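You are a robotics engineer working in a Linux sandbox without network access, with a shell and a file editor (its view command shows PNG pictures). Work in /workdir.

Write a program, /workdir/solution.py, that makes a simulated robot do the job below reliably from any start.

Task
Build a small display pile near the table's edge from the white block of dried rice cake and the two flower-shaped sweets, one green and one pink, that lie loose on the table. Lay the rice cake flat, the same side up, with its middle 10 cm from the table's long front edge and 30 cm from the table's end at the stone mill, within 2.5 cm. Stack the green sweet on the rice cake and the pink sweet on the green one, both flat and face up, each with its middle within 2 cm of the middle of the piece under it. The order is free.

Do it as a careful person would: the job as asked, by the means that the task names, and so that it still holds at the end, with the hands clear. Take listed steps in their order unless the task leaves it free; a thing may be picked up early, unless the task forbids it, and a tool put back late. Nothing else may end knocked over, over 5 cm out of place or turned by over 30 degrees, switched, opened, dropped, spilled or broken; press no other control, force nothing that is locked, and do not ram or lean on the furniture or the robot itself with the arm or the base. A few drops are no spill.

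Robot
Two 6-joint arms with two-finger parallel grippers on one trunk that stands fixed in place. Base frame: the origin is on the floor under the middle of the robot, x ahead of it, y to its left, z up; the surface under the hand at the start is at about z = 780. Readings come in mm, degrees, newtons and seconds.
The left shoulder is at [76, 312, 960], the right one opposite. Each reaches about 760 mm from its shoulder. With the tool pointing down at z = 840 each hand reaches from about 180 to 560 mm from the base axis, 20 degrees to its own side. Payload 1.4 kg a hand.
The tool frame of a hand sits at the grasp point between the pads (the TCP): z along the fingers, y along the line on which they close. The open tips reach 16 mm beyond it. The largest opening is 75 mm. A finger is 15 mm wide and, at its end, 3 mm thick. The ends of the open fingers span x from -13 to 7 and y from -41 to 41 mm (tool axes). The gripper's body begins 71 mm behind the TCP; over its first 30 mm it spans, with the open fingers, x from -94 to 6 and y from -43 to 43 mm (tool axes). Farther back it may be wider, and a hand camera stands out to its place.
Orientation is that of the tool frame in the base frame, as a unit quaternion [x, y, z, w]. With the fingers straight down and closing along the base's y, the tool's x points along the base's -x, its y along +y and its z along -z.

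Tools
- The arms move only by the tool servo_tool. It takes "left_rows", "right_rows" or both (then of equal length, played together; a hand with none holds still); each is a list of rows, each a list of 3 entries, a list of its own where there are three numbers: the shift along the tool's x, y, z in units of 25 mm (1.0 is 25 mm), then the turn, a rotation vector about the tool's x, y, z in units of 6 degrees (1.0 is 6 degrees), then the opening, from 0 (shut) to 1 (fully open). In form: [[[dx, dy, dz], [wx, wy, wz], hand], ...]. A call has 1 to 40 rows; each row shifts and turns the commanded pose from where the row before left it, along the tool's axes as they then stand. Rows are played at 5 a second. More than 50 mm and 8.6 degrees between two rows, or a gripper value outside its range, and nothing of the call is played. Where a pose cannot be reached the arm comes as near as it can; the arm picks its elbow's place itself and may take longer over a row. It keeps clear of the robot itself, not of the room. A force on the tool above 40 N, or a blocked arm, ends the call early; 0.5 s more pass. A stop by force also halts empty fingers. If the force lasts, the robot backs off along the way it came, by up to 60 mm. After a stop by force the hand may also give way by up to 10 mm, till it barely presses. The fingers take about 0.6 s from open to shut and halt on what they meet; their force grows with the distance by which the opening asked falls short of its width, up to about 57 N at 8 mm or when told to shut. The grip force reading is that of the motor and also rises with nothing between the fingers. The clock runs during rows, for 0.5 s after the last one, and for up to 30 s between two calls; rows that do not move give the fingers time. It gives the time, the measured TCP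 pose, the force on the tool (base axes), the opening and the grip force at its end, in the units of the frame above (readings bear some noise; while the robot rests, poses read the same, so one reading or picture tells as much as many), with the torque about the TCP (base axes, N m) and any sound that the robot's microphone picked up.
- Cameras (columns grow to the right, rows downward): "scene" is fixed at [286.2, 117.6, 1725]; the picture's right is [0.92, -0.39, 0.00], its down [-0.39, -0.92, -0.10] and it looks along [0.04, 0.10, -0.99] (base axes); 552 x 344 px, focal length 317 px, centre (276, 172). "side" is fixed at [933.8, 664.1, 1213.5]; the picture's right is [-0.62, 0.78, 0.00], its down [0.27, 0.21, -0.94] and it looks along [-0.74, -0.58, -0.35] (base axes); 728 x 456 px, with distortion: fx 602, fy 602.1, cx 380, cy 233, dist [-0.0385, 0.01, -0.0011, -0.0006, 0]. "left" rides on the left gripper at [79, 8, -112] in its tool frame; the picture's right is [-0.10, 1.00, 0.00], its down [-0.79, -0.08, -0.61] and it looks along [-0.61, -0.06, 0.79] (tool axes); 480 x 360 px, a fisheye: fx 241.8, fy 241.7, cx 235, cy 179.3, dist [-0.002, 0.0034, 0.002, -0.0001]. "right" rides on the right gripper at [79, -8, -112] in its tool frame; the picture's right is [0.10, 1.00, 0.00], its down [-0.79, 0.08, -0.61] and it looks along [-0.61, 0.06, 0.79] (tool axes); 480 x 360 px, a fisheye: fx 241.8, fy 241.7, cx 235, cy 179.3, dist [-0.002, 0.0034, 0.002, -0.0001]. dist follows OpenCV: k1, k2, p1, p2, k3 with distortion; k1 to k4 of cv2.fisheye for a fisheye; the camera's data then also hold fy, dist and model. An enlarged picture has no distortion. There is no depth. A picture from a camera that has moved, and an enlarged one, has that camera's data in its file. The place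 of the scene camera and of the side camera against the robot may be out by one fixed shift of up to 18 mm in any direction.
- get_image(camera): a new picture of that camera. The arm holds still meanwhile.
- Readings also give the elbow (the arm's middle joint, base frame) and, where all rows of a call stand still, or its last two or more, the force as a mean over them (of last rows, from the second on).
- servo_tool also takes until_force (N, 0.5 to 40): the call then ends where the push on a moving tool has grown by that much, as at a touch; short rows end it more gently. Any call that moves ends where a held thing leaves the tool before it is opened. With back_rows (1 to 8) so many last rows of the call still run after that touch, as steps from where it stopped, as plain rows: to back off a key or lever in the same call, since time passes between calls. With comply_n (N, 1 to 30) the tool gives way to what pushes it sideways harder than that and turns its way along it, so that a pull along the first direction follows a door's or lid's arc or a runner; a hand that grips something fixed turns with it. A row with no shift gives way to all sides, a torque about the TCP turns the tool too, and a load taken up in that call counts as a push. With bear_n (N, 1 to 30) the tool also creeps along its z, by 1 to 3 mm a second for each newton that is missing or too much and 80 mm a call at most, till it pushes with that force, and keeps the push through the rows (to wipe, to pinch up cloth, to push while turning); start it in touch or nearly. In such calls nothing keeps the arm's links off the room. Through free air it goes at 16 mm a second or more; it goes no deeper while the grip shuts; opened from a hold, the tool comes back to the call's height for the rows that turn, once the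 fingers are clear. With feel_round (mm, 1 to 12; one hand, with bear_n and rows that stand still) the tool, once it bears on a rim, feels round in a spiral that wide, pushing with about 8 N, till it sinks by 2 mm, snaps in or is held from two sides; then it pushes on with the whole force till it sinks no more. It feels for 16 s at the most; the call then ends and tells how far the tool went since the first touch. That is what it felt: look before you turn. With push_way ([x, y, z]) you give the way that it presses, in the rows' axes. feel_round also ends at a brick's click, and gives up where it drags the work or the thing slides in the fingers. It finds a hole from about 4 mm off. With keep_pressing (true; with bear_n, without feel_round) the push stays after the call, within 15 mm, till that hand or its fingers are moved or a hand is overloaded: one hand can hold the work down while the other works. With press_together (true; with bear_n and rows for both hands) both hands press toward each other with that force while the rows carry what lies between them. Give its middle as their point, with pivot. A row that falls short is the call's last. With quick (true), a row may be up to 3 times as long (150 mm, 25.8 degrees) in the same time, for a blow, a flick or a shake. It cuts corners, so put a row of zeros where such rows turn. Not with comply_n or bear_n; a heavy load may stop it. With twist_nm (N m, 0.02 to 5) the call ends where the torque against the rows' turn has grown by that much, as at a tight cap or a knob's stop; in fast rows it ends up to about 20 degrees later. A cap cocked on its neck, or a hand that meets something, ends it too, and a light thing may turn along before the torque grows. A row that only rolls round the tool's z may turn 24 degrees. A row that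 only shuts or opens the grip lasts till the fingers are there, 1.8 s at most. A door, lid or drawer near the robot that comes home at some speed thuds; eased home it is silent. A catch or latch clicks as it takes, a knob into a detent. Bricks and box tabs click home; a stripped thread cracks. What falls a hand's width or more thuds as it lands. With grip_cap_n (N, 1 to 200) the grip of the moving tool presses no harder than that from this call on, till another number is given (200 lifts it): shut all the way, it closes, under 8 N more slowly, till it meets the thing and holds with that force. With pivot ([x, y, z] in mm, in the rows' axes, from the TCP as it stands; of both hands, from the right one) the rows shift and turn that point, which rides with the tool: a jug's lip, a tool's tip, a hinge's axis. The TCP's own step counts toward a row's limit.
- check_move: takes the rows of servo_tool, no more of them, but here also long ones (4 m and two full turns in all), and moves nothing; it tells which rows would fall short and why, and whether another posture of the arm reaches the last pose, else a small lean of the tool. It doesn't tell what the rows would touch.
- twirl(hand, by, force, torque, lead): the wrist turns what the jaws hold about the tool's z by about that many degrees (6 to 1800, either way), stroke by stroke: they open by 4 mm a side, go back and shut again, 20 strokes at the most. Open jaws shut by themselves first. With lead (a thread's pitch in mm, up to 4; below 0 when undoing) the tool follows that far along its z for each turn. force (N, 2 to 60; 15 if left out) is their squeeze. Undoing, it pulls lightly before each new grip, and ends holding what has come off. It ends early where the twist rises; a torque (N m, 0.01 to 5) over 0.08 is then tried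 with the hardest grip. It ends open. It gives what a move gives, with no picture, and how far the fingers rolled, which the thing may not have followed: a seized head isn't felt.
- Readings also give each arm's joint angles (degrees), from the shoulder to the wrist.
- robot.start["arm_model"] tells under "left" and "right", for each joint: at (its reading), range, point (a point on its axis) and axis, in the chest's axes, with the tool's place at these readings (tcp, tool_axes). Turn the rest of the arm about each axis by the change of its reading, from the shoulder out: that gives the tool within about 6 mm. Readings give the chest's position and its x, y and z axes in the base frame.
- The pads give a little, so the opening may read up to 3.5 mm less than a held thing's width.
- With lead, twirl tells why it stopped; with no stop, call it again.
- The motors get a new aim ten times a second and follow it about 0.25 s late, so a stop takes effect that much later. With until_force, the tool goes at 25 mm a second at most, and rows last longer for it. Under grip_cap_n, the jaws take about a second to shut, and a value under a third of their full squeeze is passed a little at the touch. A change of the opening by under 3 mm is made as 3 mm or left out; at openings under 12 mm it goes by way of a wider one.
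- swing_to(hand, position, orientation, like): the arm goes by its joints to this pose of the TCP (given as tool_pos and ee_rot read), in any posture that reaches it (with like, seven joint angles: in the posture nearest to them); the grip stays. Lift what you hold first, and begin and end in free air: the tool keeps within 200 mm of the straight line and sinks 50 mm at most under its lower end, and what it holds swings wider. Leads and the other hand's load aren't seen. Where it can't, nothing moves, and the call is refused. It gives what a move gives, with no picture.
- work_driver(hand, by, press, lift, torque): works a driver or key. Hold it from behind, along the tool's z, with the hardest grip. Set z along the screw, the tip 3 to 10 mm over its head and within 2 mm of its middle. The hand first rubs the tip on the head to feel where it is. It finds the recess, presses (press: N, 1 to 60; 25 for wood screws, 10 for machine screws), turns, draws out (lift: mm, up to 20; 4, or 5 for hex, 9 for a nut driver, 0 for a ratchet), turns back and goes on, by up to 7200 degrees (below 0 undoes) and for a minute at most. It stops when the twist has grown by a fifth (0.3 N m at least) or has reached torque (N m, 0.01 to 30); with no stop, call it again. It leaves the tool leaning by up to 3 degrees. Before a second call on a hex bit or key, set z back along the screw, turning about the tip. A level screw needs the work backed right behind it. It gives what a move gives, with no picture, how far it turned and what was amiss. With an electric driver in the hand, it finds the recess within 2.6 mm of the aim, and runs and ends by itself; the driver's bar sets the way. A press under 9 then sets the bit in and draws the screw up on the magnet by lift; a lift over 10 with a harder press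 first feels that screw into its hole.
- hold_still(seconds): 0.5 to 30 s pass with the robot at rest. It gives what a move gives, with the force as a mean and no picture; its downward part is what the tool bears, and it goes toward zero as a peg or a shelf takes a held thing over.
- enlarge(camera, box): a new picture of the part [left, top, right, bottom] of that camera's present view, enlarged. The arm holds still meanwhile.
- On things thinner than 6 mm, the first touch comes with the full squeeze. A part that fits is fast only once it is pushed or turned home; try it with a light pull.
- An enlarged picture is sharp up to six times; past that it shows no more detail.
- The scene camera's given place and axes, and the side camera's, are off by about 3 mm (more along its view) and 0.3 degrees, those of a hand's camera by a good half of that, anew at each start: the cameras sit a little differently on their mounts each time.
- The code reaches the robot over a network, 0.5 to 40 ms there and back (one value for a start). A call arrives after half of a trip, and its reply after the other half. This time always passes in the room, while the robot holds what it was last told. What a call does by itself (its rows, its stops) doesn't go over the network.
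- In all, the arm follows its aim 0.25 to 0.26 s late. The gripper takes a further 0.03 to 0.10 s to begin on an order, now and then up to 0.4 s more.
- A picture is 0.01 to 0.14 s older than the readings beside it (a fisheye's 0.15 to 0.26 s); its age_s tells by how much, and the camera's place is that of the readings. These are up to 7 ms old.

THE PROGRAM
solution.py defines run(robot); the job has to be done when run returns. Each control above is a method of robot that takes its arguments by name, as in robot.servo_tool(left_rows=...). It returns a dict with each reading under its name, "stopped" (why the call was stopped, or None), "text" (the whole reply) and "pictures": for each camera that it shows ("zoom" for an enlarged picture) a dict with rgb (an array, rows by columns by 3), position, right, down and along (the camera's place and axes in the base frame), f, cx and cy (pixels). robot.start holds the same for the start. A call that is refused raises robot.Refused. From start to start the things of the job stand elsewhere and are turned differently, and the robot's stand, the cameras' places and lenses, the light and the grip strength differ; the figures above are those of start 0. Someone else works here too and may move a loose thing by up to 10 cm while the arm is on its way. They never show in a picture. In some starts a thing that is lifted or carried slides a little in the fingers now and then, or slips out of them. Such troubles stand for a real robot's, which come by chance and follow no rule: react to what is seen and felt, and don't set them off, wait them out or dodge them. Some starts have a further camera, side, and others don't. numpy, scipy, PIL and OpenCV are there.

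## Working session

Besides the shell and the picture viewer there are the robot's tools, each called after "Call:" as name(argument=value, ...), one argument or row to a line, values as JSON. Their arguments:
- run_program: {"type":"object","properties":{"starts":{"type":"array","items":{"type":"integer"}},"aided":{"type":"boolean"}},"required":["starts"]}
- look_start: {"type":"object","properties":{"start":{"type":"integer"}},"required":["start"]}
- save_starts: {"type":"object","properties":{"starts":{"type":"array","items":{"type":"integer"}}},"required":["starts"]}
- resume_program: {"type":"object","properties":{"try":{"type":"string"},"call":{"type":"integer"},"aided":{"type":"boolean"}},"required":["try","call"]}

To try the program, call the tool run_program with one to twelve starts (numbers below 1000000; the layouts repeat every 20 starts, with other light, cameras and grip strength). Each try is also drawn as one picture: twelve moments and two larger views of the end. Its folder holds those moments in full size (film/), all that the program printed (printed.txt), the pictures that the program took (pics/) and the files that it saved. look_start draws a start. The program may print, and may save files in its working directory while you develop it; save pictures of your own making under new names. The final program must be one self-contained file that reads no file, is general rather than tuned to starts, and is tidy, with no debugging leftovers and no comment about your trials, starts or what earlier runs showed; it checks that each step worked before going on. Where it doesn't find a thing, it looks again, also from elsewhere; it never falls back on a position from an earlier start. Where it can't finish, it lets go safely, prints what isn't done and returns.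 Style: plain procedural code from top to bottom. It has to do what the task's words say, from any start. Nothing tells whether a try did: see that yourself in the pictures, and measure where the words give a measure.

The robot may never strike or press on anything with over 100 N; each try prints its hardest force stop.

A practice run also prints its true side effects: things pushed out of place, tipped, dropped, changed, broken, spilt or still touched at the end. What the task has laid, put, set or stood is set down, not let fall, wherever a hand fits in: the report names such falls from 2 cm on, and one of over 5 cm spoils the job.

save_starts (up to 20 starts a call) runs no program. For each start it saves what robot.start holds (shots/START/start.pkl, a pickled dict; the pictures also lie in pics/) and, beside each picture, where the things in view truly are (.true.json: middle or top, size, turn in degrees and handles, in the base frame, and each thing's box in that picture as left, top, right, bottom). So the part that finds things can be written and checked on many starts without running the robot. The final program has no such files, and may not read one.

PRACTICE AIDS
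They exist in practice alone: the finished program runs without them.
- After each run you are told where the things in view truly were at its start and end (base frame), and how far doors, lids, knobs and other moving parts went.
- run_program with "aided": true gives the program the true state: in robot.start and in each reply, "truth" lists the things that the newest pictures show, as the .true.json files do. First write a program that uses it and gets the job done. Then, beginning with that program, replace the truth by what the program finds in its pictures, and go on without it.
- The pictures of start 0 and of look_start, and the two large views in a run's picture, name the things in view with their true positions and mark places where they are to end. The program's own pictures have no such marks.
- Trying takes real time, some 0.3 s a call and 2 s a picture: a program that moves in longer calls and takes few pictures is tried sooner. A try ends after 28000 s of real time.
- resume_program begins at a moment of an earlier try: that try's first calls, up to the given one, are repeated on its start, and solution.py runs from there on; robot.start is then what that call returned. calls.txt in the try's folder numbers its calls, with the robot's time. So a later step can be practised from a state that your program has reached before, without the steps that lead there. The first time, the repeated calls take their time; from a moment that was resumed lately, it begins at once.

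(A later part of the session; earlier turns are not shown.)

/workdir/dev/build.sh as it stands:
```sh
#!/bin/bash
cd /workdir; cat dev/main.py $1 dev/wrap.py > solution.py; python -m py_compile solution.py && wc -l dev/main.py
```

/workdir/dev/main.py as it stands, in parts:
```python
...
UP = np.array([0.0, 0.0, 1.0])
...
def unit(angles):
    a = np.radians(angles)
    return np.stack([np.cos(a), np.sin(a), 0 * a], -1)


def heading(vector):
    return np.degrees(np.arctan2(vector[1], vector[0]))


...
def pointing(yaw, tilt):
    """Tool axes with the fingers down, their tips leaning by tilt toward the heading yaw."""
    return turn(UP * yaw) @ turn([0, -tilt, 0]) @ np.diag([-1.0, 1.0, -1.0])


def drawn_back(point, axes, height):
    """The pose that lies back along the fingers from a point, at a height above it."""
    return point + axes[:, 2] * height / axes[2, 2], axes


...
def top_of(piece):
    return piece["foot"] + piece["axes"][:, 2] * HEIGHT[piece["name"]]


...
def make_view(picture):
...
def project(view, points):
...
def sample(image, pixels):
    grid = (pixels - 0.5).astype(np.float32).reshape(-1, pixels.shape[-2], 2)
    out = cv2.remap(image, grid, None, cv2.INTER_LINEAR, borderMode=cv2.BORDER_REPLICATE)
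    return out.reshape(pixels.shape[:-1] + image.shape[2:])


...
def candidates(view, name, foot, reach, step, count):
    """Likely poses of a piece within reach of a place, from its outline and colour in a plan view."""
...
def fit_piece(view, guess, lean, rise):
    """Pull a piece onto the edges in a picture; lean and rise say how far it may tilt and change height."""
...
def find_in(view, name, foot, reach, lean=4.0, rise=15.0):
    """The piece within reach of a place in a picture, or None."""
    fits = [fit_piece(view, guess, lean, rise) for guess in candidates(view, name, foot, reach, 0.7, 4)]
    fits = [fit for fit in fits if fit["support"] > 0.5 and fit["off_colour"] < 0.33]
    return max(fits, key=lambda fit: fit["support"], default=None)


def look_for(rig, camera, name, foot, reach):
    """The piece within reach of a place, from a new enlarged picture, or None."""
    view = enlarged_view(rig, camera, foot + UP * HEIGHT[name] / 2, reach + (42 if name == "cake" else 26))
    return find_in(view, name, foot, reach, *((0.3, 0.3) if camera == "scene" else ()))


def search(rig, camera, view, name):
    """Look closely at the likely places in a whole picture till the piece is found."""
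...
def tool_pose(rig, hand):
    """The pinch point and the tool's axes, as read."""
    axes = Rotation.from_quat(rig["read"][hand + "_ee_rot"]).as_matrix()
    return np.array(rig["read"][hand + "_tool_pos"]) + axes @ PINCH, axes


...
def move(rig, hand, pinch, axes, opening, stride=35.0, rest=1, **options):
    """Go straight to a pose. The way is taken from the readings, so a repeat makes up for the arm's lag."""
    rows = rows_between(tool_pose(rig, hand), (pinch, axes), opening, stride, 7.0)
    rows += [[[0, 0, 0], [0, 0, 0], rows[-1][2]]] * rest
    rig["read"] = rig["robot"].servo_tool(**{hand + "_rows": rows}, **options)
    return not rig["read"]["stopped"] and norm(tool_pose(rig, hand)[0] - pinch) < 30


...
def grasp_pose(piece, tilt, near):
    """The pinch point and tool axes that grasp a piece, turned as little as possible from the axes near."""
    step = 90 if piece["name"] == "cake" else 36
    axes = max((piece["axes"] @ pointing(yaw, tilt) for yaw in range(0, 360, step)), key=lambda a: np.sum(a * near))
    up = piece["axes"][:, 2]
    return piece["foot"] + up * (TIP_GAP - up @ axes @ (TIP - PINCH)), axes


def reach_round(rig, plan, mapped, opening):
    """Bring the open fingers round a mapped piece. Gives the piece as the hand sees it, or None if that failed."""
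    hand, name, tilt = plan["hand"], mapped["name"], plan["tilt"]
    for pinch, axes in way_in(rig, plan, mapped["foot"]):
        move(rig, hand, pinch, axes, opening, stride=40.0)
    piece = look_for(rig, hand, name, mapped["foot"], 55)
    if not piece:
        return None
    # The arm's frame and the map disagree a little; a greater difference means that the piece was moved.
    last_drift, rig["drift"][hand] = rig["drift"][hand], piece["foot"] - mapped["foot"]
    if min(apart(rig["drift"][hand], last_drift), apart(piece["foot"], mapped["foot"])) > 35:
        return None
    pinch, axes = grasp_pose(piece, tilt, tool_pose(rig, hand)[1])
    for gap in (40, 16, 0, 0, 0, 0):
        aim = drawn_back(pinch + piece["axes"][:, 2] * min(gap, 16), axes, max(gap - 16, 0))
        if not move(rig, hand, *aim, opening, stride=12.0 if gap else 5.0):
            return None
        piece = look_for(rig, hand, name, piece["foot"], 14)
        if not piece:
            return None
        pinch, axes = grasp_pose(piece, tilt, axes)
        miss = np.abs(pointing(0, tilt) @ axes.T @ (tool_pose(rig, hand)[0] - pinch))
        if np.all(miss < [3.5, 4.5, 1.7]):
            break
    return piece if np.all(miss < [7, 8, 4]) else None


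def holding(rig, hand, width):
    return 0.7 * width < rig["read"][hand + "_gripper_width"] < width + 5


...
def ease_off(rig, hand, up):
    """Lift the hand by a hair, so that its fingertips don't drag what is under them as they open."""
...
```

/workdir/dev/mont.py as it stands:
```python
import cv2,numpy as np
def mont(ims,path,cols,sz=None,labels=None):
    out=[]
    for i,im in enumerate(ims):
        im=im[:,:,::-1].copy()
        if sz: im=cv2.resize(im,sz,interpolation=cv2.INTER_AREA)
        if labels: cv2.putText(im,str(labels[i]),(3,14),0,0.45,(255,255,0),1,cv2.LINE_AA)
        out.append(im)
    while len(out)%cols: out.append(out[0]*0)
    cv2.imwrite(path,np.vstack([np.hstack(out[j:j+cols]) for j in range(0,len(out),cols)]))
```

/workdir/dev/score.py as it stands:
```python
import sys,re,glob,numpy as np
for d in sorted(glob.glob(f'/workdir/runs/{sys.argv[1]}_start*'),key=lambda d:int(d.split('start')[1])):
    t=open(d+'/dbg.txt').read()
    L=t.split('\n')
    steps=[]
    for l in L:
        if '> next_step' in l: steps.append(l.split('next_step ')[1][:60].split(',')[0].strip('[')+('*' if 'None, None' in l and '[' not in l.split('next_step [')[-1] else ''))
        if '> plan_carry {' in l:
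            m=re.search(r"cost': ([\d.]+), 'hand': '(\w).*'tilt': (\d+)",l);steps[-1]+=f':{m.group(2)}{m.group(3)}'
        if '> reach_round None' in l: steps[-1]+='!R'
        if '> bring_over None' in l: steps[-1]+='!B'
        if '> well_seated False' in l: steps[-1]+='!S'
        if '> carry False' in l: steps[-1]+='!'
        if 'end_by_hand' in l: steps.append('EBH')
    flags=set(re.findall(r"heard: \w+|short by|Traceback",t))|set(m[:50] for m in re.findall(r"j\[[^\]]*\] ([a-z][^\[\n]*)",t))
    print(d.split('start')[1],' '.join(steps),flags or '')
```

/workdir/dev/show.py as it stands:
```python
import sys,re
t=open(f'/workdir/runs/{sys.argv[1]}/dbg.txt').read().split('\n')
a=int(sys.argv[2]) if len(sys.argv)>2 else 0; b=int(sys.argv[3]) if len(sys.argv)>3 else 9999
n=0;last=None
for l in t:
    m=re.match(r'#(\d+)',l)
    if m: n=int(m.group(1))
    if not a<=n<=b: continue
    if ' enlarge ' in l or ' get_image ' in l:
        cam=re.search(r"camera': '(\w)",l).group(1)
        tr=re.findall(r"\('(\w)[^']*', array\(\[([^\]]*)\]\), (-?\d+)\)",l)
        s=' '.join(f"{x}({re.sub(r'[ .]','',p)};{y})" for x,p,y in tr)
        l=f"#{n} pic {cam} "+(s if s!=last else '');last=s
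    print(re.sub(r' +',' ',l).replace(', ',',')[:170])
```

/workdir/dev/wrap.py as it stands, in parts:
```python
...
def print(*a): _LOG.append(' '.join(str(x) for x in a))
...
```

Call:
run_program(
  starts=[33,36,38,39,41,43,45,48,55,57],
  aided=true,
)

```text
start 33: the program ran to its end; ended at 154 s after 139 calls; force stops 0; side effects: none; picture: runs/008_start33/film.png
truly, at the start (base frame, mm): dried rice cake middle [420.0, 22.0, 787.0], turned 16.0 degrees; table front strip top [410.0, 330.0, 780.0], turned -90.0 degrees; pressed sugar sweet middle [500.0, -92.0, 786.0], turned -4.0 degrees; pressed sugar sweet middle [334.0, -57.0, 786.0], turned 100.0 degrees; tin lid middle [630.0, -120.0, 859.0], turned -98.0 degrees; tin lid middle [630.0, -330.0, 859.0], turned -98.0 degrees; soybean tin middle [630.0, -120.0, 822.0], turned -98.0 degrees; soybean flour tin middle [630.0, -330.0, 822.0], turned -98.0 degrees; wooden paddle middle [575.0, 332.0, 784.0], turned -86.0 degrees; tin lid middle [655.0, 410.0, 859.0], turned -98.0 degrees; kitchen scale tare button middle [632.0, 510.0, 799.0], slid to -0.0 (shut 0.0, open 2.0); matcha tin middle [655.0, 410.0, 822.0], turned -98.0 degrees; teaspoon middle [565.0, 130.0, 787.0], turned -84.0 degrees
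truly, at the end (base frame, mm): dried rice cake middle [369.0, -121.0, 787.0], turned 14.0 degrees; table front strip top [410.0, 330.0, 780.0], turned -90.0 degrees; pressed sugar sweet middle [371.0, -121.0, 801.0], turned -22.0 degrees; pressed sugar sweet middle [370.0, -121.0, 814.0], turned 85.0 degrees; kitchen scale tare button middle [632.0, 510.0, 799.0], slid to -0.0 (shut 0.0, open 2.0); tin lid middle [655.0, 410.0, 859.0], turned -98.0 degrees; tin lid middle [630.0, -330.0, 859.0], turned -98.0 degrees; wooden paddle middle [575.0, 332.0, 784.0], turned -86.0 degrees; matcha tin middle [655.0, 410.0, 822.0], turned -98.0 degrees; soybean flour tin middle [630.0, -330.0, 822.0], turned -98.0 degrees
truly, parts that move: kitchen scale tare button slides from 0 (shut) to 2 (open) mm: -0 at the start, -0 to -0 on the way, -0 at the end; induction plate heat dial turns from 210 (shut) to 0 (open) degrees: 210 at the start, 210 to 210 on the way, 210 at the end; kitchen timer dial turns from 0 (shut) to 355 (open) degrees: 0 at the start, 0 to 0 on the way, 0 at the end
212 lines; The pile is built.

start 36: the program ran to its end; ended at 221 s after 197 calls; force stops 0; side effects: none; picture: runs/008_start36/film.png
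truly, at the start (base frame, mm): dried rice cake middle [403.0, 211.0, 787.0], turned 133.0 degrees; table front strip top [460.0, 330.0, 780.0], turned -90.0 degrees; pressed sugar sweet middle [472.0, 80.0, 786.0], turned 56.0 degrees; pressed sugar sweet middle [415.0, 99.0, 786.0], turned -119.0 degrees; wooden paddle middle [625.0, 332.0, 784.0], turned -86.0 degrees; teaspoon middle [615.0, 130.0, 787.0], turned -84.0 degrees; tin lid middle [680.0, -120.0, 859.0], turned -98.0 degrees; soybean tin middle [680.0, -120.0, 822.0], turned -98.0 degrees; kitchen timer dial middle [710.0, 240.0, 828.0], turned to 0.0 degrees (shut 0.0, open 355.0); kitchen timer middle [710.0, 240.0, 797.0], turned -90.0 degrees; tin lid middle [680.0, -330.0, 859.0], turned -98.0 degrees; tin lid middle [705.0, 410.0, 859.0], turned -98.0 degrees; soybean flour tin middle [680.0, -330.0, 822.0], turned -98.0 degrees; matcha tin middle [705.0, 410.0, 822.0], turned -98.0 degrees
truly, at the end (base frame, mm): dried rice cake middle [426.0, -116.0, 787.0], turned -167.0 degrees; table front strip top [460.0, 330.0, 780.0], turned -90.0 degrees; pressed sugar sweet middle [423.0, -112.0, 801.0], turned 62.0 degrees; pressed sugar sweet middle [424.0, -114.0, 814.0], turned -165.0 degrees
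truly, parts that move: kitchen timer dial turns from 0 (shut) to 355 (open) degrees: 0 at the start, 0 to 0 on the way, 0 at the end
300 lines; The pile is built.

start 38: the program ran to its end; ended at 262 s after 231 calls; force stops 0; side effects: none; picture: runs/008_start38/film.png
truly, at the start (base frame, mm): dried rice cake middle [386.0, 186.0, 787.0], turned -26.0 degrees; table front strip top [410.0, 330.0, 780.0], turned -90.0 degrees; pressed sugar sweet middle [426.0, 95.0, 786.0], turned 137.0 degrees; pressed sugar sweet middle [301.0, 87.0, 786.0], turned -114.0 degrees; wooden paddle middle [575.0, 332.0, 784.0], turned -86.0 degrees; teaspoon middle [565.0, 130.0, 787.0], turned -84.0 degrees; kitchen timer dial middle [660.0, 240.0, 828.0], turned to 0.0 degrees (shut 0.0, open 355.0); kitchen timer middle [660.0, 240.0, 797.0], turned -90.0 degrees; tin lid middle [655.0, 410.0, 859.0], turned -98.0 degrees; tin lid middle [630.0, -120.0, 859.0], turned -98.0 degrees; matcha tin middle [655.0, 410.0, 822.0], turned -98.0 degrees; soybean tin middle [630.0, -120.0, 822.0], turned -98.0 degrees
truly, at the end (base frame, mm): dried rice cake middle [368.0, -119.0, 787.0], turned -55.0 degrees; table front strip top [410.0, 330.0, 780.0], turned -90.0 degrees; pressed sugar sweet middle [367.0, -116.0, 801.0], turned 126.0 degrees; pressed sugar sweet middle [363.0, -120.0, 814.0], turned -165.0 degrees; tin lid middle [630.0, -330.0, 859.0], turned -98.0 degrees; wooden paddle middle [575.0, 332.0, 784.0], turned -86.0 degrees; matcha tin middle [655.0, 410.0, 822.0], turned -98.0 degrees; soybean flour tin middle [630.0, -330.0, 822.0], turned -98.0 degrees
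truly, parts that move: kitchen timer dial turns from 0 (shut) to 355 (open) degrees: 0 at the start, 0 to 0 on the way, 0 at the end; kitchen scale tare button slides from 0 (shut) to 2 (open) mm: -0 at the start, -0 to -0 on the way, -0 at the end; induction plate heat dial turns from 210 (shut) to 0 (open) degrees: 210 at the start, 210 to 210 on the way, 210 at the end
355 lines; The pile is built.

start 39: the program ran to its end; ended at 136 s after 118 calls; force stops 0; side effects: none; picture: runs/008_start39/film.png
truly, at the start (base frame, mm): dried rice cake middle [321.0, 224.0, 787.0], turned 19.0 degrees; table front strip top [410.0, 380.0, 780.0], turned -90.0 degrees; pressed sugar sweet middle [396.0, 31.0, 786.0], turned -105.0 degrees; pressed sugar sweet middle [316.0, 4.0, 786.0], turned -121.0 degrees; tin lid middle [630.0, -70.0, 859.0], turned -98.0 degrees; soybean tin middle [630.0, -70.0, 822.0], turned -98.0 degrees; teaspoon middle [565.0, 180.0, 787.0], turned -84.0 degrees; tin lid middle [630.0, -280.0, 859.0], turned -98.0 degrees; soybean flour tin middle [630.0, -280.0, 822.0], turned -98.0 degrees; wooden paddle middle [575.0, 382.0, 784.0], turned -86.0 degrees; kitchen timer dial middle [660.0, 290.0, 828.0], turned to 0.0 degrees (shut 0.0, open 355.0); kitchen timer middle [660.0, 290.0, 797.0], turned -90.0 degrees
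truly, at the end (base frame, mm): dried rice cake middle [369.0, -65.0, 787.0], turned -51.0 degrees; table front strip top [410.0, 380.0, 780.0], turned -90.0 degrees; pressed sugar sweet middle [374.0, -64.0, 801.0], turned -124.0 degrees; pressed sugar sweet middle [374.0, -63.0, 814.0], turned -122.0 degrees; wooden paddle middle [575.0, 382.0, 784.0], turned -86.0 degrees; tin lid middle [630.0, -280.0, 859.0], turned -98.0 degrees
truly, parts that move: kitchen timer dial turns from 0 (shut) to 355 (open) degrees: 0 at the start, 0 to 0 on the way, 0 at the end; kitchen scale tare button slides from 0 (shut) to 2 (open) mm: -0 at the start, -0 to -0 on the way, -0 at the end; induction plate heat dial turns from 210 (shut) to 0 (open) degrees: 210 at the start, 210 to 210 on the way, 210 at the end
181 lines; The pile is built.

start 41: the program ran to its end; ended at 180 s after 154 calls; force stops 0; side effects: none; picture: runs/008_start41/film.png
truly, at the start (base frame, mm): dried rice cake middle [337.0, 60.0, 787.0], turned 106.0 degrees; table front strip top [410.0, 280.0, 780.0], turned -90.0 degrees; pressed sugar sweet middle [474.0, -27.0, 786.0], turned -83.0 degrees; pressed sugar sweet middle [343.0, -20.0, 786.0], turned -137.0 degrees; teaspoon middle [565.0, 80.0, 787.0], turned -84.0 degrees; tin lid middle [630.0, -170.0, 859.0], turned -98.0 degrees; soybean tin middle [630.0, -170.0, 822.0], turned -98.0 degrees; wooden paddle middle [575.0, 282.0, 784.0], turned -86.0 degrees; tin lid middle [630.0, -380.0, 859.0], turned -98.0 degrees; kitchen timer dial middle [660.0, 190.0, 828.0], turned to 0.0 degrees (shut 0.0, open 355.0); kitchen timer middle [660.0, 190.0, 797.0], turned -90.0 degrees; soybean flour tin middle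 [630.0, -380.0, 822.0], turned -98.0 degrees
truly, at the end (base frame, mm): dried rice cake middle [370.0, -173.0, 787.0], turned 121.0 degrees; table front strip top [410.0, 280.0, 780.0], turned -90.0 degrees; pressed sugar sweet middle [372.0, -173.0, 801.0], turned -131.0 degrees; pressed sugar sweet middle [371.0, -173.0, 814.0], turned -176.0 degrees; tin lid middle [630.0, -380.0, 859.0], turned -98.0 degrees; kitchen scale tare button middle [632.0, 460.0, 799.0], slid to -0.0 (shut 0.0, open 2.0); soybean flour tin middle [630.0, -380.0, 822.0], turned -98.0 degrees; tin lid middle [655.0, 360.0, 859.0], turned -98.0 degrees
truly, parts that move: kitchen timer dial turns from 0 (shut) to 355 (open) degrees: 0 at the start, 0 to 0 on the way, 0 at the end; kitchen scale tare button slides from 0 (shut) to 2 (open) mm: -0 at the start, -0 to -0 on the way, -0 at the end
237 lines; The pile is built.

start 43: the program ran to its end; ended at 163 s after 145 calls; force stops 0; side effects: none; picture: runs/008_start43/film.png
truly, at the start (base frame, mm): dried rice cake middle [521.0, 207.0, 787.0], turned -140.0 degrees; table front strip top [460.0, 380.0, 780.0], turned -90.0 degrees; pressed sugar sweet middle [552.0, 53.0, 786.0], turned -15.0 degrees; pressed sugar sweet middle [340.0, 149.0, 786.0], turned -179.0 degrees; teaspoon middle [615.0, 180.0, 787.0], turned -84.0 degrees; wooden paddle middle [625.0, 382.0, 784.0], turned -86.0 degrees; kitchen timer dial middle [710.0, 290.0, 828.0], turned to 0.0 degrees (shut 0.0, open 355.0); kitchen timer middle [710.0, 290.0, 797.0], turned -90.0 degrees; tin lid middle [705.0, 460.0, 859.0], turned -98.0 degrees; matcha tin middle [705.0, 460.0, 822.0], turned -98.0 degrees; tin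 lid middle [680.0, -70.0, 859.0], turned -98.0 degrees
truly, at the end (base frame, mm): dried rice cake middle [414.0, -71.0, 787.0], turned -137.0 degrees; table front strip top [460.0, 380.0, 780.0], turned -90.0 degrees; pressed sugar sweet middle [417.0, -74.0, 801.0], turned -45.0 degrees; pressed sugar sweet middle [413.0, -75.0, 814.0], turned 137.0 degrees; wooden paddle middle [625.0, 382.0, 784.0], turned -86.0 degrees
truly, parts that move: kitchen timer dial turns from 0 (shut) to 355 (open) degrees: 0 at the start, 0 to 0 on the way, 0 at the end; kitchen scale tare button slides from 0 (shut) to 2 (open) mm: -0 at the start, -0 to -0 on the way, -0 at the end; induction plate heat dial turns from 210 (shut) to 0 (open) degrees: 210 at the start, 210 to 210 on the way, 210 at the end
221 lines; The pile is built.

start 45: the program ran to its end; ended at 183 s after 159 calls; force stops 0; side effects: none; picture: runs/008_start45/film.png
truly, at the start (base frame, mm): dried rice cake middle [317.0, 81.0, 787.0], turned -128.0 degrees; table front strip top [360.0, 280.0, 780.0], turned -90.0 degrees; pressed sugar sweet middle [418.0, 31.0, 786.0], turned -58.0 degrees; pressed sugar sweet middle [387.0, -108.0, 786.0], turned 152.0 degrees; tin lid middle [580.0, -170.0, 859.0], turned -98.0 degrees; teaspoon middle [515.0, 80.0, 787.0], turned -84.0 degrees; soybean tin middle [580.0, -170.0, 822.0], turned -98.0 degrees; tin lid middle [580.0, -380.0, 859.0], turned -98.0 degrees; wooden paddle middle [525.0, 282.0, 784.0], turned -86.0 degrees; soybean flour tin middle [580.0, -380.0, 822.0], turned -98.0 degrees; kitchen timer dial middle [610.0, 190.0, 828.0], turned to 0.0 degrees (shut 0.0, open 355.0); kitchen timer middle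 [610.0, 190.0, 797.0], turned -90.0 degrees; tin lid middle [605.0, 360.0, 859.0], turned -98.0 degrees; matcha tin middle [605.0, 360.0, 822.0], turned -98.0 degrees; induction plate heat dial middle [689.0, 40.0, 817.0], turned to 210.0 degrees (shut 210.0, open 0.0); small dish middle [708.0, -280.0, 792.0], turned -90.0 degrees
truly, at the end (base frame, mm): dried rice cake middle [324.0, -162.0, 787.0], turned -166.0 degrees; table front strip top [360.0, 280.0, 780.0], turned -90.0 degrees; pressed sugar sweet middle [325.0, -163.0, 801.0], turned -101.0 degrees; pressed sugar sweet middle [324.0, -160.0, 814.0], turned 123.0 degrees; tin lid middle [580.0, -380.0, 859.0], turned -98.0 degrees; kitchen scale tare button middle [582.0, 460.0, 799.0], slid to -0.0 (shut 0.0, open 2.0); soybean flour tin middle [580.0, -380.0, 822.0], turned -98.0 degrees; tin lid middle [605.0, 360.0, 859.0], turned -98.0 degrees; matcha tin middle [605.0, 360.0, 822.0], turned -98.0 degrees; wooden paddle middle [525.0, 282.0, 784.0], turned -86.0 degrees; kitchen scale middle [665.0, 520.0, 789.0], turned -87.0 degrees
truly, parts that move: kitchen timer dial turns from 0 (shut) to 355 (open) degrees: 0 at the start, 0 to 0 on the way, 0 at the end; induction plate heat dial turns from 210 (shut) to 0 (open) degrees: 210 at the start, 210 to 210 on the way, 210 at the end; kitchen scale tare button slides from 0 (shut) to 2 (open) mm: -0 at the start, -0 to -0 on the way, -0 at the end
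236 lines; The pile is built.

start 48: the program ran to its end; ended at 190 s after 162 calls; force stops 0; side effects: none; picture: runs/008_start48/film.png
truly, at the start (base frame, mm): dried rice cake middle [293.0, 203.0, 787.0], turned -71.0 degrees; table front strip top [360.0, 380.0, 780.0], turned -90.0 degrees; pressed sugar sweet middle [427.0, 69.0, 786.0], turned 169.0 degrees; pressed sugar sweet middle [279.0, 2.0, 786.0], turned -119.0 degrees; teaspoon middle [515.0, 180.0, 787.0], turned -84.0 degrees; wooden paddle middle [525.0, 382.0, 784.0], turned -86.0 degrees; kitchen timer dial middle [610.0, 290.0, 828.0], turned to 0.0 degrees (shut 0.0, open 355.0); kitchen timer middle [610.0, 290.0, 797.0], turned -90.0 degrees; tin lid middle [580.0, -70.0, 859.0], turned -98.0 degrees; soybean tin middle [580.0, -70.0, 822.0], turned -98.0 degrees; tin lid middle [605.0, 460.0, 859.0], turned -98.0 degrees; matcha tin middle [605.0, 460.0, 822.0], turned -98.0 degrees; tin lid middle [580.0, -280.0, 859.0], turned -98.0 degrees; induction plate heat dial middle [689.0, 140.0, 817.0], turned to 210.0 degrees (shut 210.0, open 0.0); soybean flour tin middle [580.0, -280.0, 822.0], turned -98.0 degrees
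truly, at the end (base frame, mm): dried rice cake middle [318.0, -64.0, 787.0], turned -57.0 degrees; table front strip top [360.0, 380.0, 780.0], turned -90.0 degrees; pressed sugar sweet middle [317.0, -59.0, 801.0], turned 159.0 degrees; pressed sugar sweet middle [315.0, -62.0, 814.0], turned -159.0 degrees; kitchen scale tare button middle [582.0, 560.0, 799.0], slid to -0.0 (shut 0.0, open 2.0); wooden paddle middle [525.0, 382.0, 784.0], turned -86.0 degrees; matcha tin middle [605.0, 460.0, 822.0], turned -98.0 degrees; tin lid middle [580.0, -280.0, 859.0], turned -98.0 degrees; soybean flour tin middle [580.0, -280.0, 822.0], turned -98.0 degrees
truly, parts that move: kitchen timer dial turns from 0 (shut) to 355 (open) degrees: 0 at the start, 0 to 0 on the way, 0 at the end; induction plate heat dial turns from 210 (shut) to 0 (open) degrees: 210 at the start, 210 to 210 on the way, 210 at the end; kitchen scale tare button slides from 0 (shut) to 2 (open) mm: -0 at the start, -0 to -0 on the way, -0 at the end
241 lines; The pile is built.

start 55: the program ran to its end; ended at 138 s after 119 calls; force stops 0; side effects: none; picture: runs/008_start55/film.png
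truly, at the start (base frame, mm): dried rice cake middle [407.0, 151.0, 787.0], turned 59.0 degrees; table front strip top [360.0, 330.0, 780.0], turned -90.0 degrees; pressed sugar sweet middle [467.0, -80.0, 786.0], turned 37.0 degrees; pressed sugar sweet middle [269.0, 16.0, 786.0], turned -159.0 degrees; teaspoon middle [515.0, 130.0, 787.0], turned -84.0 degrees; tin lid middle [580.0, -120.0, 859.0], turned -98.0 degrees; soybean tin middle [580.0, -120.0, 822.0], turned -98.0 degrees; tin lid middle [580.0, -330.0, 859.0], turned -98.0 degrees; wooden paddle middle [525.0, 332.0, 784.0], turned -86.0 degrees; kitchen timer dial middle [610.0, 240.0, 828.0], turned to 0.0 degrees (shut 0.0, open 355.0); soybean flour tin middle [580.0, -330.0, 822.0], turned -98.0 degrees; kitchen timer middle [610.0, 240.0, 797.0], turned -90.0 degrees; induction plate heat dial middle [689.0, 90.0, 817.0], turned to 210.0 degrees (shut 210.0, open 0.0); tin lid middle [605.0, 410.0, 859.0], turned -98.0 degrees; matcha tin middle [605.0, 410.0, 822.0], turned -98.0 degrees
truly, at the end (base frame, mm): dried rice cake middle [324.0, -114.0, 787.0], turned -58.0 degrees; table front strip top [360.0, 330.0, 780.0], turned -90.0 degrees; pressed sugar sweet middle [329.0, -109.0, 801.0], turned 17.0 degrees; pressed sugar sweet middle [332.0, -106.0, 814.0], turned 162.0 degrees; kitchen scale tare button middle [582.0, 510.0, 799.0], slid to -0.0 (shut 0.0, open 2.0); tin lid middle [580.0, -330.0, 859.0], turned -98.0 degrees; tin lid middle [605.0, 410.0, 859.0], turned -98.0 degrees; soybean flour tin middle [580.0, -330.0, 822.0], turned -98.0 degrees; matcha tin middle [605.0, 410.0, 822.0], turned -98.0 degrees; wooden paddle middle [525.0, 332.0, 784.0], turned -86.0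 degrees; kitchen scale middle [665.0, 570.0, 789.0], turned -87.0 degrees
truly, parts that move: kitchen timer dial turns from 0 (shut) to 355 (open) degrees: 0 at the start, 0 to 0 on the way, 0 at the end; induction plate heat dial turns from 210 (shut) to 0 (open) degrees: 210 at the start, 210 to 210 on the way, 210 at the end; kitchen scale tare button slides from 0 (shut) to 2 (open) mm: -0 at the start, -0 to -0 on the way, -0 at the end
183 lines; The pile is built.

start 57: the program ran to its end; ended at 140 s after 116 calls; force stops 0; side effects: none; picture: runs/008_start57/film.png
truly, at the start (base frame, mm): dried rice cake middle [257.0, 144.0, 787.0], turned -81.0 degrees; table front strip top [360.0, 280.0, 780.0], turned -90.0 degrees; pressed sugar sweet middle [419.0, -1.0, 786.0], turned 132.0 degrees; pressed sugar sweet middle [277.0, 58.0, 786.0], turned -104.0 degrees; teaspoon middle [515.0, 80.0, 787.0], turned -84.0 degrees; wooden paddle middle [525.0, 282.0, 784.0], turned -86.0 degrees; kitchen timer dial middle [610.0, 190.0, 828.0], turned to 0.0 degrees (shut 0.0, open 355.0); tin lid middle [580.0, -170.0, 859.0], turned -98.0 degrees; kitchen timer middle [610.0, 190.0, 797.0], turned -90.0 degrees; soybean tin middle [580.0, -170.0, 822.0], turned -98.0 degrees; tin lid middle [605.0, 360.0, 859.0], turned -98.0 degrees; matcha tin middle [605.0, 360.0, 822.0], turned -98.0 degrees; induction plate heat dial middle [689.0, 40.0, 817.0], turned to 210.0 degrees (shut 210.0, open 0.0); tin lid middle [580.0, -380.0, 859.0], turned -98.0 degrees; kitchen scale tare button middle [582.0, 461.0, 799.0], slid to -0.0 (shut 0.0, open 2.0); soybean flour tin middle [580.0, -380.0, 822.0], turned -98.0 degrees
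truly, at the end (base frame, mm): dried rice cake middle [317.0, -160.0, 787.0], turned -166.0 degrees; table front strip top [360.0, 280.0, 780.0], turned -90.0 degrees; pressed sugar sweet middle [319.0, -157.0, 801.0], turned 124.0 degrees; pressed sugar sweet middle [318.0, -157.0, 814.0], turned 159.0 degrees; tin lid middle [580.0, -380.0, 859.0], turned -98.0 degrees; kitchen scale tare button middle [582.0, 461.0, 799.0], slid to -0.0 (shut 0.0, open 2.0); soybean flour tin middle [580.0, -380.0, 822.0], turned -98.0 degrees; tin lid middle [605.0, 360.0, 859.0], turned -98.0 degrees; matcha tin middle [605.0, 360.0, 822.0], turned -98.0 degrees; wooden paddle middle [525.0, 282.0, 784.0], turned -86.0 degrees; kitchen scale middle [665.0, 520.0, 789.0], turned -87.0 degrees
truly, parts that move: kitchen timer dial turns from 0 (shut) to 355 (open) degrees: 0 at the start, 0 to 0 on the way, 0 at the end; induction plate heat dial turns from 210 (shut) to 0 (open) degrees: 210 at the start, 210 to 210 on the way, 210 at the end; kitchen scale tare button slides from 0 (shut) to 2 (open) mm: -0 at the start, -0 to -0 on the way, -0 at the end
176 lines; The pile is built.
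```

```bash
cd /workdir; python dev/score.py 008; for s in 36 38; do echo "== $s"; python dev/show.py 008_start$s | grep -B9 "reach_round None\|bring_over None\|well_seated False" | cut -c1-150; done
```

```text
33 pink*:l15!R! cake:r15 green:r15 pink:r15 None 
36 cake:l30 cake:r15 green:l30!R! green:r30!R! green:l30 pink:r15 None 
38 EBH cake:l22 cake:l22!R! cake:r15! cake:r22!B! cake:l30 green:l22 pink:r15 None {'stopped in row 2 (right hand): the held thing left'}
39 cake:l15 green:r15 pink:l15 None 
41 cake:r15!R! cake:l30 green:r15!B! green:r22 pink:r15 None {'stopped in row 7 (right hand): the held thing left'}
43 cake:l22!R! cake:l22 green:l30 pink:l22 None 
45 cake:r15 cake:r15 green:r15 pink:r15 None 
48 cake:l15 cake:l15 green:l15 pink:r15 None 
55 cake:l15 green:r15 pink:r15 None 
57 cake:r15 green:r15 pink:r15 None 
== 36
#105 t126.3 l rows4 [459.9 72. 807.5] F[2.8,-1.6,0.4] w52.9 g0.0 j[31,32,0,109,5,97,14] 
#106 pic l 
 > find_in green [467.9 71. 790.7] up[-4.6 3.3] yaw56 s0.69 c0.11
#107 t127.4 l rows2 [460. 72.8 806.9] F[3.6,-2.8,0.3] w52.9 g0.2 j[31,32,0,109,4,97,14] 
#108 pic l 
 > find_in green [466.9 72.5 791.4] up[-4.1 3.1] yaw56 s0.69 c0.12
#109 t128.5 l rows2 [459.7 73.3 807.1] F[2.8,-3.2,-1.7] w52.9 g0.0 j[31,32,0,109,4,97,14] 
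#110 pic l 
 > find_in green [467.4 72.3 791.6] up[-4.2 3. ] yaw57 s0.69 c0.10
 > reach_round None
--
#118 pic s 
 > find_in green [474.1 85.3 780. ] up[0. 0.] yaw56 s0.89 c0.10
 > next_step [green,[ 429. -111.3 795. ],cake]
#119 check_move {'right_rows': [[[5.704598950313294,9.586725596214318,1.7689259108668003],[-1.83858292741015,-1.907290779473137,-7.077134061489957],1.
 > plan_carry {'cost': 4.4,'hand': 'right','tilt': 30.0,'yaw': 55.9,'place_yaw': 13.5}
#120 t141.4 r rows16 [416.2 22.5 926.2] F[-5.5,-3.7,-0.8] w52.9 g0.1 j[42,29,0,83,38,90,0] 
#121 t142.6 r rows3 [441.1 42.3 867.1] F[-6.9,-5.3,0.8] w52.9 g0.0 j[41,40,0,78,33,83,-14] 
#122 pic r 
 > find_in None
 > reach_round None
== 38
#61 check_move {'left_rows': [[[5.230293559265161,-5.975463847252399,1.066329120369993],[1.073972475078769,-0.855781398319298,5.521318273063663],1.0],
 > plan_carry {'cost': 1.4,'hand': 'left','tilt': 22.0,'yaw': -54.2,'place_yaw': -54.4}
#62 t63.3 l rows17 [317. -71.3 927.5] F[-3.3,4.9,-1.6] w63.0 g0.1 j[55,30,0,79,49,89,0] 
#63 t64.4 l rows3 [329.1 -94.4 874.1] F[0.3,0.2,1.2] w63.0 g0.0 j[56,38,0,79,41,90,1] 
#64 pic l 
 > find_in cake [ 356.3 -105. 776.2] up[ 0.8 -1.1] yaw124 s0.82 c0.01
#65 t66.2 l rows5 [345.2 -91.6 832.1] F[-2.5,3.4,0.4] w63.0 g0.0 j[54,44,0,77,39,90,-2] 
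#66 pic l d(415,-123,787;-42) p(426,95,786;137) p(301,87,786;-114)
 > find_in None
 > reach_round None
--
#108 pic r 
 > find_in cake [ 412.3 -139.7 772. ] up[5. 2.8] yaw141 s0.81 c0.08
#109 t118.9 r rows5 [ 411.2 -138.3 793.6] F[-3.5,-1.4,2.7] w61.7 g0.3 j[28,36,0,100,40,111,65] 
#110 pic r 
 > find_in cake [ 413.4 -137.4 773.3] up[5.4 2.4] yaw141 s0.82 c0.10
 > reach_round cake [ 413.4 -137.4 773.3] up[5.4 2.4] yaw141 s0.82 c0.10
#111 t122.2 r rows6 [ 411.5 -137.8 793.6] F[-3.8,-3.3,2.0] w38.3 g2.6 j[28,36,0,99,41,111,65] 
#112 t123.3 r rows3 [ 405.9 -140.9 809.3] F[-0.5,0.9,-2.8] w38.3 g2.5 j[28,35,0,98,46,111,65] 
#113 t126.1 r rows2 [ 408.6 -139.3 827.4] F[1.6,0.2,0.5] w3.1 g0.0 j[28,33,0,96,48,110,64] stopped in row 2 (right hand): the held thing left the tool
 > bring_over None
```

```bash
cd /workdir; python dev/show.py 008_start36 92 123; echo; python dev/show.py 008_start38 84 100;  python dev/show.py 008_start38 113 122
```

```text
#92 pic s d(426,-116,787;-167) p(472,80,786;56) p(415,99,786;-119)
 > find_in cake [ 429. -111.3 780. ] up[0. 0.1] yaw13 s0.75 c0.05
#93 pic s 
 > find_in pink [417.7 106.4 780. ] up[-0. 0.] yaw25 s0.94 c0.06
#94 pic s 
 > find_in green [474.1 85.3 780. ] up[0. 0.] yaw56 s0.89 c0.10
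 > next_step [green,[ 429. -111.3 795. ],cake]
#95 check_move {'left_rows': [[[3.939836149549924,-7.279712398886956,1.5958398688675135],[1.5638440119903658,-2.1191541288758953,5.837306124665765],1.0],[[-0.453817727808
 > plan_carry {'cost': 4.1,'hand': 'left','tilt': 30.0,'yaw': -16.1,'place_yaw': -48.1}
#96 t119.0 l rows12 [396. 123.4 923.8] F[-0.5,2.4,0.1] w52.9 g0.1 j[27,8,0,111,32,89,1] 
#97 t120.1 l rows3 [425. 101.3 872. ] F[-3.6,3.4,-0.6] w52.9 g0.0 j[30,19,0,110,22,97,12] 
#98 pic l 
 > find_in green [471.3 68. 794. ] up[-3.4 2.9] yaw56 s0.91 c0.10
#99 t121.8 l rows5 [447.8 80.6 852.8] F[-4.9,4.7,1.0] w52.9 g0.1 j[31,25,0,108,14,97,14] 
#100 pic l d(426,-116,787;-167) p(472,80,786;56) p(398,20,786;-138)
 > find_in green [469.4 68.1 791.2] up[-3.8 3.1] yaw56 s0.90 c0.10
#101 t123.2 l rows4 [460.8 71.4 826.9] F[-4.4,2.9,0.6] w52.9 g0.1 j[31,30,0,107,9,97,14] 
#102 pic l 
 > find_in green [467.4 69.2 791.2] up[-3.7 3.2] yaw56 s0.74 c0.11
#103 t124.9 l rows5 [466.7 67.5 816.6] F[-0.3,-0.1,2.0] w52.9 g0.0 j[31,32,0,107,6,97,14] 
#104 pic l 
 > find_in green [467.8 69.6 790.2] up[-4. 3.1] yaw56 s0.73 c0.17
#105 t126.3 l rows4 [459.9 72. 807.5] F[2.8,-1.6,0.4] w52.9 g0.0 j[31,32,0,109,5,97,14] 
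#106 pic l 
 > find_in green [467.9 71. 790.7] up[-4.6 3.3] yaw56 s0.69 c0.11
#107 t127.4 l rows2 [460. 72.8 806.9] F[3.6,-2.8,0.3] w52.9 g0.2 j[31,32,0,109,4,97,14] 
#108 pic l 
 > find_in green [466.9 72.5 791.4] up[-4.1 3.1] yaw56 s0.69 c0.12
#109 t128.5 l rows2 [459.7 73.3 807.1] F[2.8,-3.2,-1.7] w52.9 g0.0 j[31,32,0,109,4,97,14] 
#110 pic l 
 > find_in green [467.4 72.3 791.6] up[-4.2 3. ] yaw57 s0.69 c0.10
 > reach_round None
 > carry False
#111 t129.9 l rows4 [453.4 76.2 849.4] F[-0.5,0.2,-2.2] w52.9 g0.1 j[31,26,0,107,14,97,14] 
#112 t130.8 l rows2 [453.5 76.6 852.8] F[0.6,0.1,-2.7] w52.9 g0.1 j[31,26,0,106,15,97,14] 
#113 t132.2 l rows4 [406.9 104.4 944.1] F[4.3,-1.7,0.8] w52.9 g0.0 j[30,7,0,110,29,91,0] 
#114 t135.3 l rows13 [ 278.8 520.9 1003.6] F[-3.2,-2.9,-2.9] w75.0 g0.1 j[-45,18,0,78,84,90,-1] 
#115 pic s 
#116 pic s 
 > find_in cake [ 429. -111.3 780. ] up[0. 0.1] yaw13 s0.76 c0.04
#117 pic s 
 > find_in pink [401.3 26.7 780. ] up[ 0. -0.] yaw7 s0.95 c0.05
#118 pic s 
 > find_in green [474.1 85.3 780. ] up[0. 0.] yaw56 s0.89 c0.10
 > next_step [green,[ 429. -111.3 795. ],cake]
#119 check_move {'right_rows': [[[5.704598950313294,9.586725596214318,1.7689259108668003],[-1.83858292741015,-1.907290779473137,-7.077134061489957],1.0],[[-1.663917864899
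 > plan_carry {'cost': 4.4,'hand': 'right','tilt': 30.0,'yaw': 55.9,'place_yaw': 13.5}
#120 t141.4 r rows16 [416.2 22.5 926.2] F[-5.5,-3.7,-0.8] w52.9 g0.1 j[42,29,0,83,38,90,0] 
#121 t142.6 r rows3 [441.1 42.3 867.1] F[-6.9,-5.3,0.8] w52.9 g0.0 j[41,40,0,78,33,83,-14] 
#122 pic r 
 > find_in None
 > reach_round None
 > carry False
#123 t144.1 r rows4 [413.1 13.1 951. ] F[4.1,3.4,2.3] w52.9 g0.1 j[42,27,0,80,43,89,-1] 

#84 pic r d(415,-123,787;-42) p(426,95,786;137) p(301,87,786;-114)
 > find_in cake [ 414.3 -133.6 774.5] up[3.7 3. ] yaw140 s0.74 c0.10
#85 t87.1 r rows2 [ 413.3 -131.4 794.6] F[-2.5,-2.1,1.9] w61.7 g0.4 j[26,38,0,96,44,104,65] 
#86 pic r 
 > find_in cake [ 416.1 -134.3 771.6] up[2.1 3.6] yaw141 s0.83 c0.10
#87 t88.2 r rows2 [ 413. -130.9 794.3] F[-3.1,-1.8,3.2] w61.7 g0.2 j[27,38,0,96,44,106,65] 
#88 pic r 
 > find_in cake [ 416.5 -134.7 771.6] up[1.9 3.5] yaw142 s0.79 c0.10
#89 t89.4 r rows2 [ 413. -131.1 794.2] F[2.4,2.3,4.7] w61.7 g0.2 j[27,38,0,96,43,106,64] 
#90 pic r 
 > find_in cake [ 414.6 -133. 774.2] up[4.7 2.7] yaw140 s0.83 c0.10
 > reach_round cake [ 414.6 -133. 774.2] up[4.7 2.7] yaw140 s0.83 c0.10
#91 t96.1 r rows6 [ 410.6 -134.2 794.1] F[-1.6,1.1,6.5] w46.6 g2.0 j[27,38,0,97,43,106,64] 
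#92 t98.0 r rows6 [ 414.3 -131.1 794.4] F[-0.3,-0.4,4.1] w61.7 g0.0 j[27,38,0,97,42,106,64] 
 > carry False
#93 t99.5 r rows5 [ 411. -132.3 838.3] F[0.2,-0.7,-2.5] w61.7 g0.1 j[27,34,0,92,52,106,64] 
#94 t100.4 r rows2 [ 411.7 -133. 856. ] F[-1.1,-0.2,-4.0] w61.7 g0.0 j[26,32,0,90,55,106,64] 
#95 t103.1 r rows11 [ 388.6 -146.1 941.9] F[0.7,1.1,-1.1] w61.7 g0.0 j[25,15,0,96,53,91,1] 
#96 t106.0 r rows12 [ 280.7 -519.1 1002.4] F[-3.1,3.3,-2.5] w74.7 g0.2 j[-45,19,0,78,83,89,0] 
#97 pic s d(413,-126,787;-41) p(426,95,786;137) p(301,87,786;-114)
#98 pic s 
 > find_in cake [ 406.2 -131.5 780. ] up[0. 0.] yaw139 s0.64 c0.13
#99 pic s 
 > find_in pink [294.1 82.7 780. ] up[-0. -0.] yaw30 s0.94 c0.12
#100 pic s 
 > find_in green [420.7 88.8 780. ] up[-0. 0.] yaw65 s0.92 c0.09
 > next_step [cake,[ 363. -123.2 780. ],None]
#113 t126.1 r rows2 [ 408.6 -139.3 827.4] F[1.6,0.2,0.5] w3.1 g0.0 j[28,33,0,96,48,110,64] stopped in row 2 (right hand): the held thing left the tool; the commanded pose
 > bring_over None
 > carry False
#114 t127.2 r rows3 [ 405.5 -140.6 848.7] F[-1.5,0.0,-2.4] w4.0 g0.1 j[28,31,0,94,53,110,64] 
#115 t128.1 r rows2 [ 405.5 -140.4 854.4] F[-0.3,-0.4,-2.0] w4.0 g0.1 j[28,31,0,93,54,110,64] 
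#116 t130.7 r rows10 [ 379. -156.8 944.4] F[3.1,1.4,-0.7] w4.0 g0.1 j[24,7,0,105,46,90,0] 
#117 t133.6 r rows12 [ 279.2 -519. 1003.6] F[-3.1,3.5,-2.4] w75.1 g0.1 j[-45,18,0,78,84,90,0] 
#118 pic s d(405,-132,787;-40) p(426,95,786;137) p(301,87,786;-114)
#119 pic s 
 > find_in cake [ 398.3 -137.9 780. ] up[0. 0.] yaw140 s0.67 c0.13
#120 pic s 
 > find_in pink [294.1 82.7 780. ] up[-0. -0.] yaw30 s0.94 c0.12
#121 pic s 
 > find_in green [420.7 88.8 780. ] up[0. 0.] yaw65 s0.92 c0.09
 > next_step [cake,[ 363. -123.2 780. ],None]
#122 check_move {'left_rows': [[[7.3709713327986695,-9.295091077269328,1.6997971681093196],[2.0349516660941305,-1.7943823813793465,7.935426763255713],1.0],[[-1.3100534984
 > plan_carry {'cost': 6.2,'hand': 'left','tilt': 30.0,'yaw': -40.2,'place_yaw': -54.4}
```

```bash
cd /workdir; cat dev/fits.py; python - <<'E'
import pickle
P=pickle.load(open('/workdir/runs/008_start36/fits.pkl','rb'))
print([(i,p['view'].get('n')) for i,p in enumerate(P) if p['out'] is None])
E
python dev/fits.py 008_start36 122,98 400
```

```text
import sys;sys.path.insert(0,'/workdir/dev')
from mont import *
from main import *
import pickle
def draw(view,piece,im,col=(0,255,255)):
    P,_=edges(piece['name'],(view['position']-piece['foot'])@piece['axes'])
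    for u in project(view,piece['foot']+P@piece['axes'].T): cv2.circle(im,tuple(np.round((u-.5)*8).astype(int)),9,col,-1,cv2.LINE_AA,3)
if __name__=='__main__':
    F=pickle.load(open(f'/workdir/runs/{sys.argv[1]}/fits.pkl','rb'))
    want=[int(x) for x in sys.argv[2].split(',')]
    ims=[]
    for n in want:
        E=[e for e in F if e['view']['n']==n]
        im=E[0]['view']['rgb'].copy()
        for e in E:
            if e['out']: draw(e['view'],e['out'],im,(0,255,255) if e['fn']=='find_in' else (0,0,255))
        ims.append(im)
    sz=int(sys.argv[3]) if len(sys.argv)>3 else 400
    mont(ims,'/workdir/pics/a.png',min(len(ims),1600//sz),(sz,sz),want)
[(32, 122)]
```

View /workdir/pics/a.png

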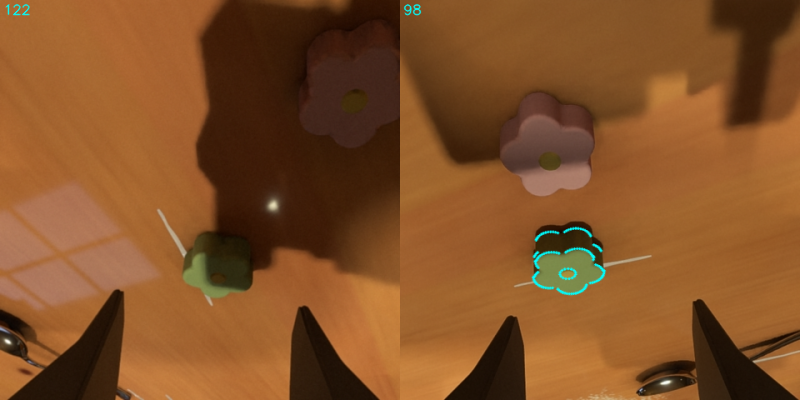

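```bash
cd /workdir; cat > dev/t8.py <<'E'
import sys;sys.path.insert(0,'/workdir/dev')
from main import *
import pickle
np.set_printoptions(suppress=True,precision=1)
F=pickle.load(open(f'/workdir/runs/{sys.argv[1]}/fits.pkl','rb'))
for e in F:
    if e['view']['n']==int(sys.argv[2]) and e['fn']=='find_in':
        v=make_view(e['view']); name,foot,reach=e['args'][:3]
        print(name,foot,reach)
        for g in candidates(v,name,foot,reach,0.7,6):
            f=fit_piece(v,g,4,15); print(g['foot'],round(heading(g['axes'][:,0])),'->',f['foot'],np.degrees(f['axes'][:2,2]),round(heading(f['axes'][:,0])),round(f['support'],2),round(f['off_colour'],2))
E
python dev/t8.py 008_start36 122
```

```text
green [474.1  85.3 780. ] 55
[479.1 105.7 780. ] 0 -> [478.9 104.8 780.9] [3.  1.8] 9 0.37 0.12
[486.8 125.3 780. ] 42 -> [491.  134.4 771.5] [4.5 4.1] 32 0.36 0.04
[493.8 116.9 780. ] 42 -> [500.9 129.2 771.7] [ 0.8 -1.8] 46 0.34 0.07
[488.9 118.3 780. ] 0 -> [486.2 113.5 783.6] [4.4 7. ] 0 0.34 0.05
[485.4 105.7 780. ] 24 -> [492.3 117.2 770.3] [-0.1  2.9] 18 0.36 0.1
[484.  116.9 780. ] 54 -> [471.4  95.2 794.9] [-1.3 -6.2] 54 0.78 0.04
```

```bash
cd /workdir; python - <<'E'
p='dev/main.py'; s=open(p).read()
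s=s.replace('''    fits = [fit_piece(view, guess, lean, rise) for guess in candidates(view, name, foot, reach, 0.7, 4)]
''','''    levels = (0, -12, 12) if rise > 12 and reach > 20 else (0,)
    fits = [fit_piece(view, guess, lean, rise)
            for level in levels for guess in candidates(view, name, foot + UP * level, reach, 0.7, 4)]
''')
old=s[s.index('    for gap in (40, 16, 0, 0, 0, 0):'):s.index('def holding(')]
new='''    forces = []
    for gap in (40, 16, 0, 0, 0, 0):
        aim = drawn_back(pinch + piece["axes"][:, 2] * min(gap, 16), axes, max(gap - 16, 0))
        if not move(rig, hand, *aim, opening, stride=12.0 if gap else 5.0):
            return None
        forces.append(rig["read"][hand + "_wrist_force"][2])
        piece = look_for(rig, hand, name, piece["foot"], 14)
        if not piece:
            return None
        pinch, axes = grasp_pose(piece, tilt, axes)
        miss = np.abs(pointing(0, tilt) @ axes.T @ (tool_pose(rig, hand)[0] - pinch))
        touching = gap == 0 and forces[-1] > max(forces[:2]) + 2.2
        if np.all(miss < ([7, 8, 5] if touching else [3.5, 4.5, 1.7])):
            break
    if touching:
        ease_off(rig, hand, piece["axes"][:, 2])
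    return piece if np.all(miss < [7, 8, 5]) else None


'''
s=s.replace(old,new)
open(p,'w').write(s)
E
cat > dev/t9.py <<'E'
import sys,glob;sys.path.insert(0,'/workdir/dev')
from main import *
import pickle,time
np.set_printoptions(suppress=True,precision=2)
R={}
for d in sorted(glob.glob('/workdir/runs/00[78]_start*')):
    F=pickle.load(open(d+'/fits.pkl','rb'))
    for e in F:
        o=e['out']
        if e['fn']!='find_in' or not o or o['name']=='cake': continue
        v=make_view(e['view']); far=norm(v['position']-o['foot'])
        kind='scene' if far>600 else 'hand%d'%e['args'][2]
        def col(r): return np.median(sample(v['tint'],project(v,top_of(o)+(unit(np.arange(0,360,30.))*r)@o['axes'].T)),0)
        R.setdefault((o['name'],kind),[]).append(col(1.7)-col(6))
for k,v in sorted(R.items()):
    v=np.array(v); n=norm(v[:,:2],axis=1); print(k,len(v),np.median(v,0),np.percentile(n,[0,2,10,50]))
E
python dev/t9.py; python - <<'E'
import re,glob,numpy as np
# vertical force while going down in reach_round
out=[]
for d in sorted(glob.glob('/workdir/runs/00[78]_start*')):
    L=open(d+'/dbg.txt').read().split('\n')
    for i,l in enumerate(L):
        if '> reach_round' in l and 'None' not in l:
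            j=i;f=[]
            while 'plan_carry' not in L[j]:
                m=re.search(r'F\[[-\d.]+, [-\d.]+, ([-\d.]+)\]',L[j])
                if m: f.append(float(m.group(1)))
                j-=1
            f=f[::-1][2:]; out.append(round(max(f[2:])-max(f[:2]),1))
print(sorted(out))
E
```

```text
('green', 'hand12') 14 [ 0.25  0.33 -0.05] [0.34 0.34 0.34 0.4 ]
('green', 'hand14') 111 [0.26 0.26 0.  ] [0.22 0.25 0.32 0.37]
('green', 'hand40') 19 [0.25 0.24 0.01] [0.32 0.32 0.33 0.35]
('green', 'hand55') 23 [0.25 0.25 0.01] [0.3  0.32 0.34 0.35]
('green', 'hand60') 20 [0.23 0.24 0.01] [0.27 0.27 0.28 0.33]
('green', 'scene') 75 [0.24 0.25 0.01] [0.18 0.24 0.28 0.34]
('pink', 'hand14') 99 [-0.15  0.65 -0.03] [0.56 0.62 0.64 0.67]
('pink', 'hand55') 22 [-0.14  0.65 -0.03] [0.65 0.65 0.65 0.66]
('pink', 'hand60') 20 [-0.13  0.63 -0.03] [0.37 0.42 0.6  0.64]
('pink', 'scene') 94 [-0.14  0.65 -0.03] [0.52 0.56 0.64 0.66]
[-2.2, -1.3, -1.3, -1.2, -1.1, -1.1, -1.0, -0.9, -0.9, -0.8, -0.7, -0.6, -0.6, -0.6, -0.5, -0.5, -0.5, -0.4, -0.4, -0.3, -0.3, -0.3, -0.2, -0.1, -0.1, -0.1, 0.0, 0.0, 0.1, 0.1, 0.1, 0.2, 0.2, 0.3, 0.3, 0.4, 0.4, 0.5, 0.6, 0.6, 0.6, 0.7, 0.7, 0.7, 0.8, 1.0, 1.0, 1.0, 1.0, 1.1, 1.2, 1.3, 1.3, 1.3, 1.3, 1.3, 1.4, 1.4, 1.6, 1.7, 1.9, 2.4, 2.4, 2.6, 3.7, 4.2]
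```

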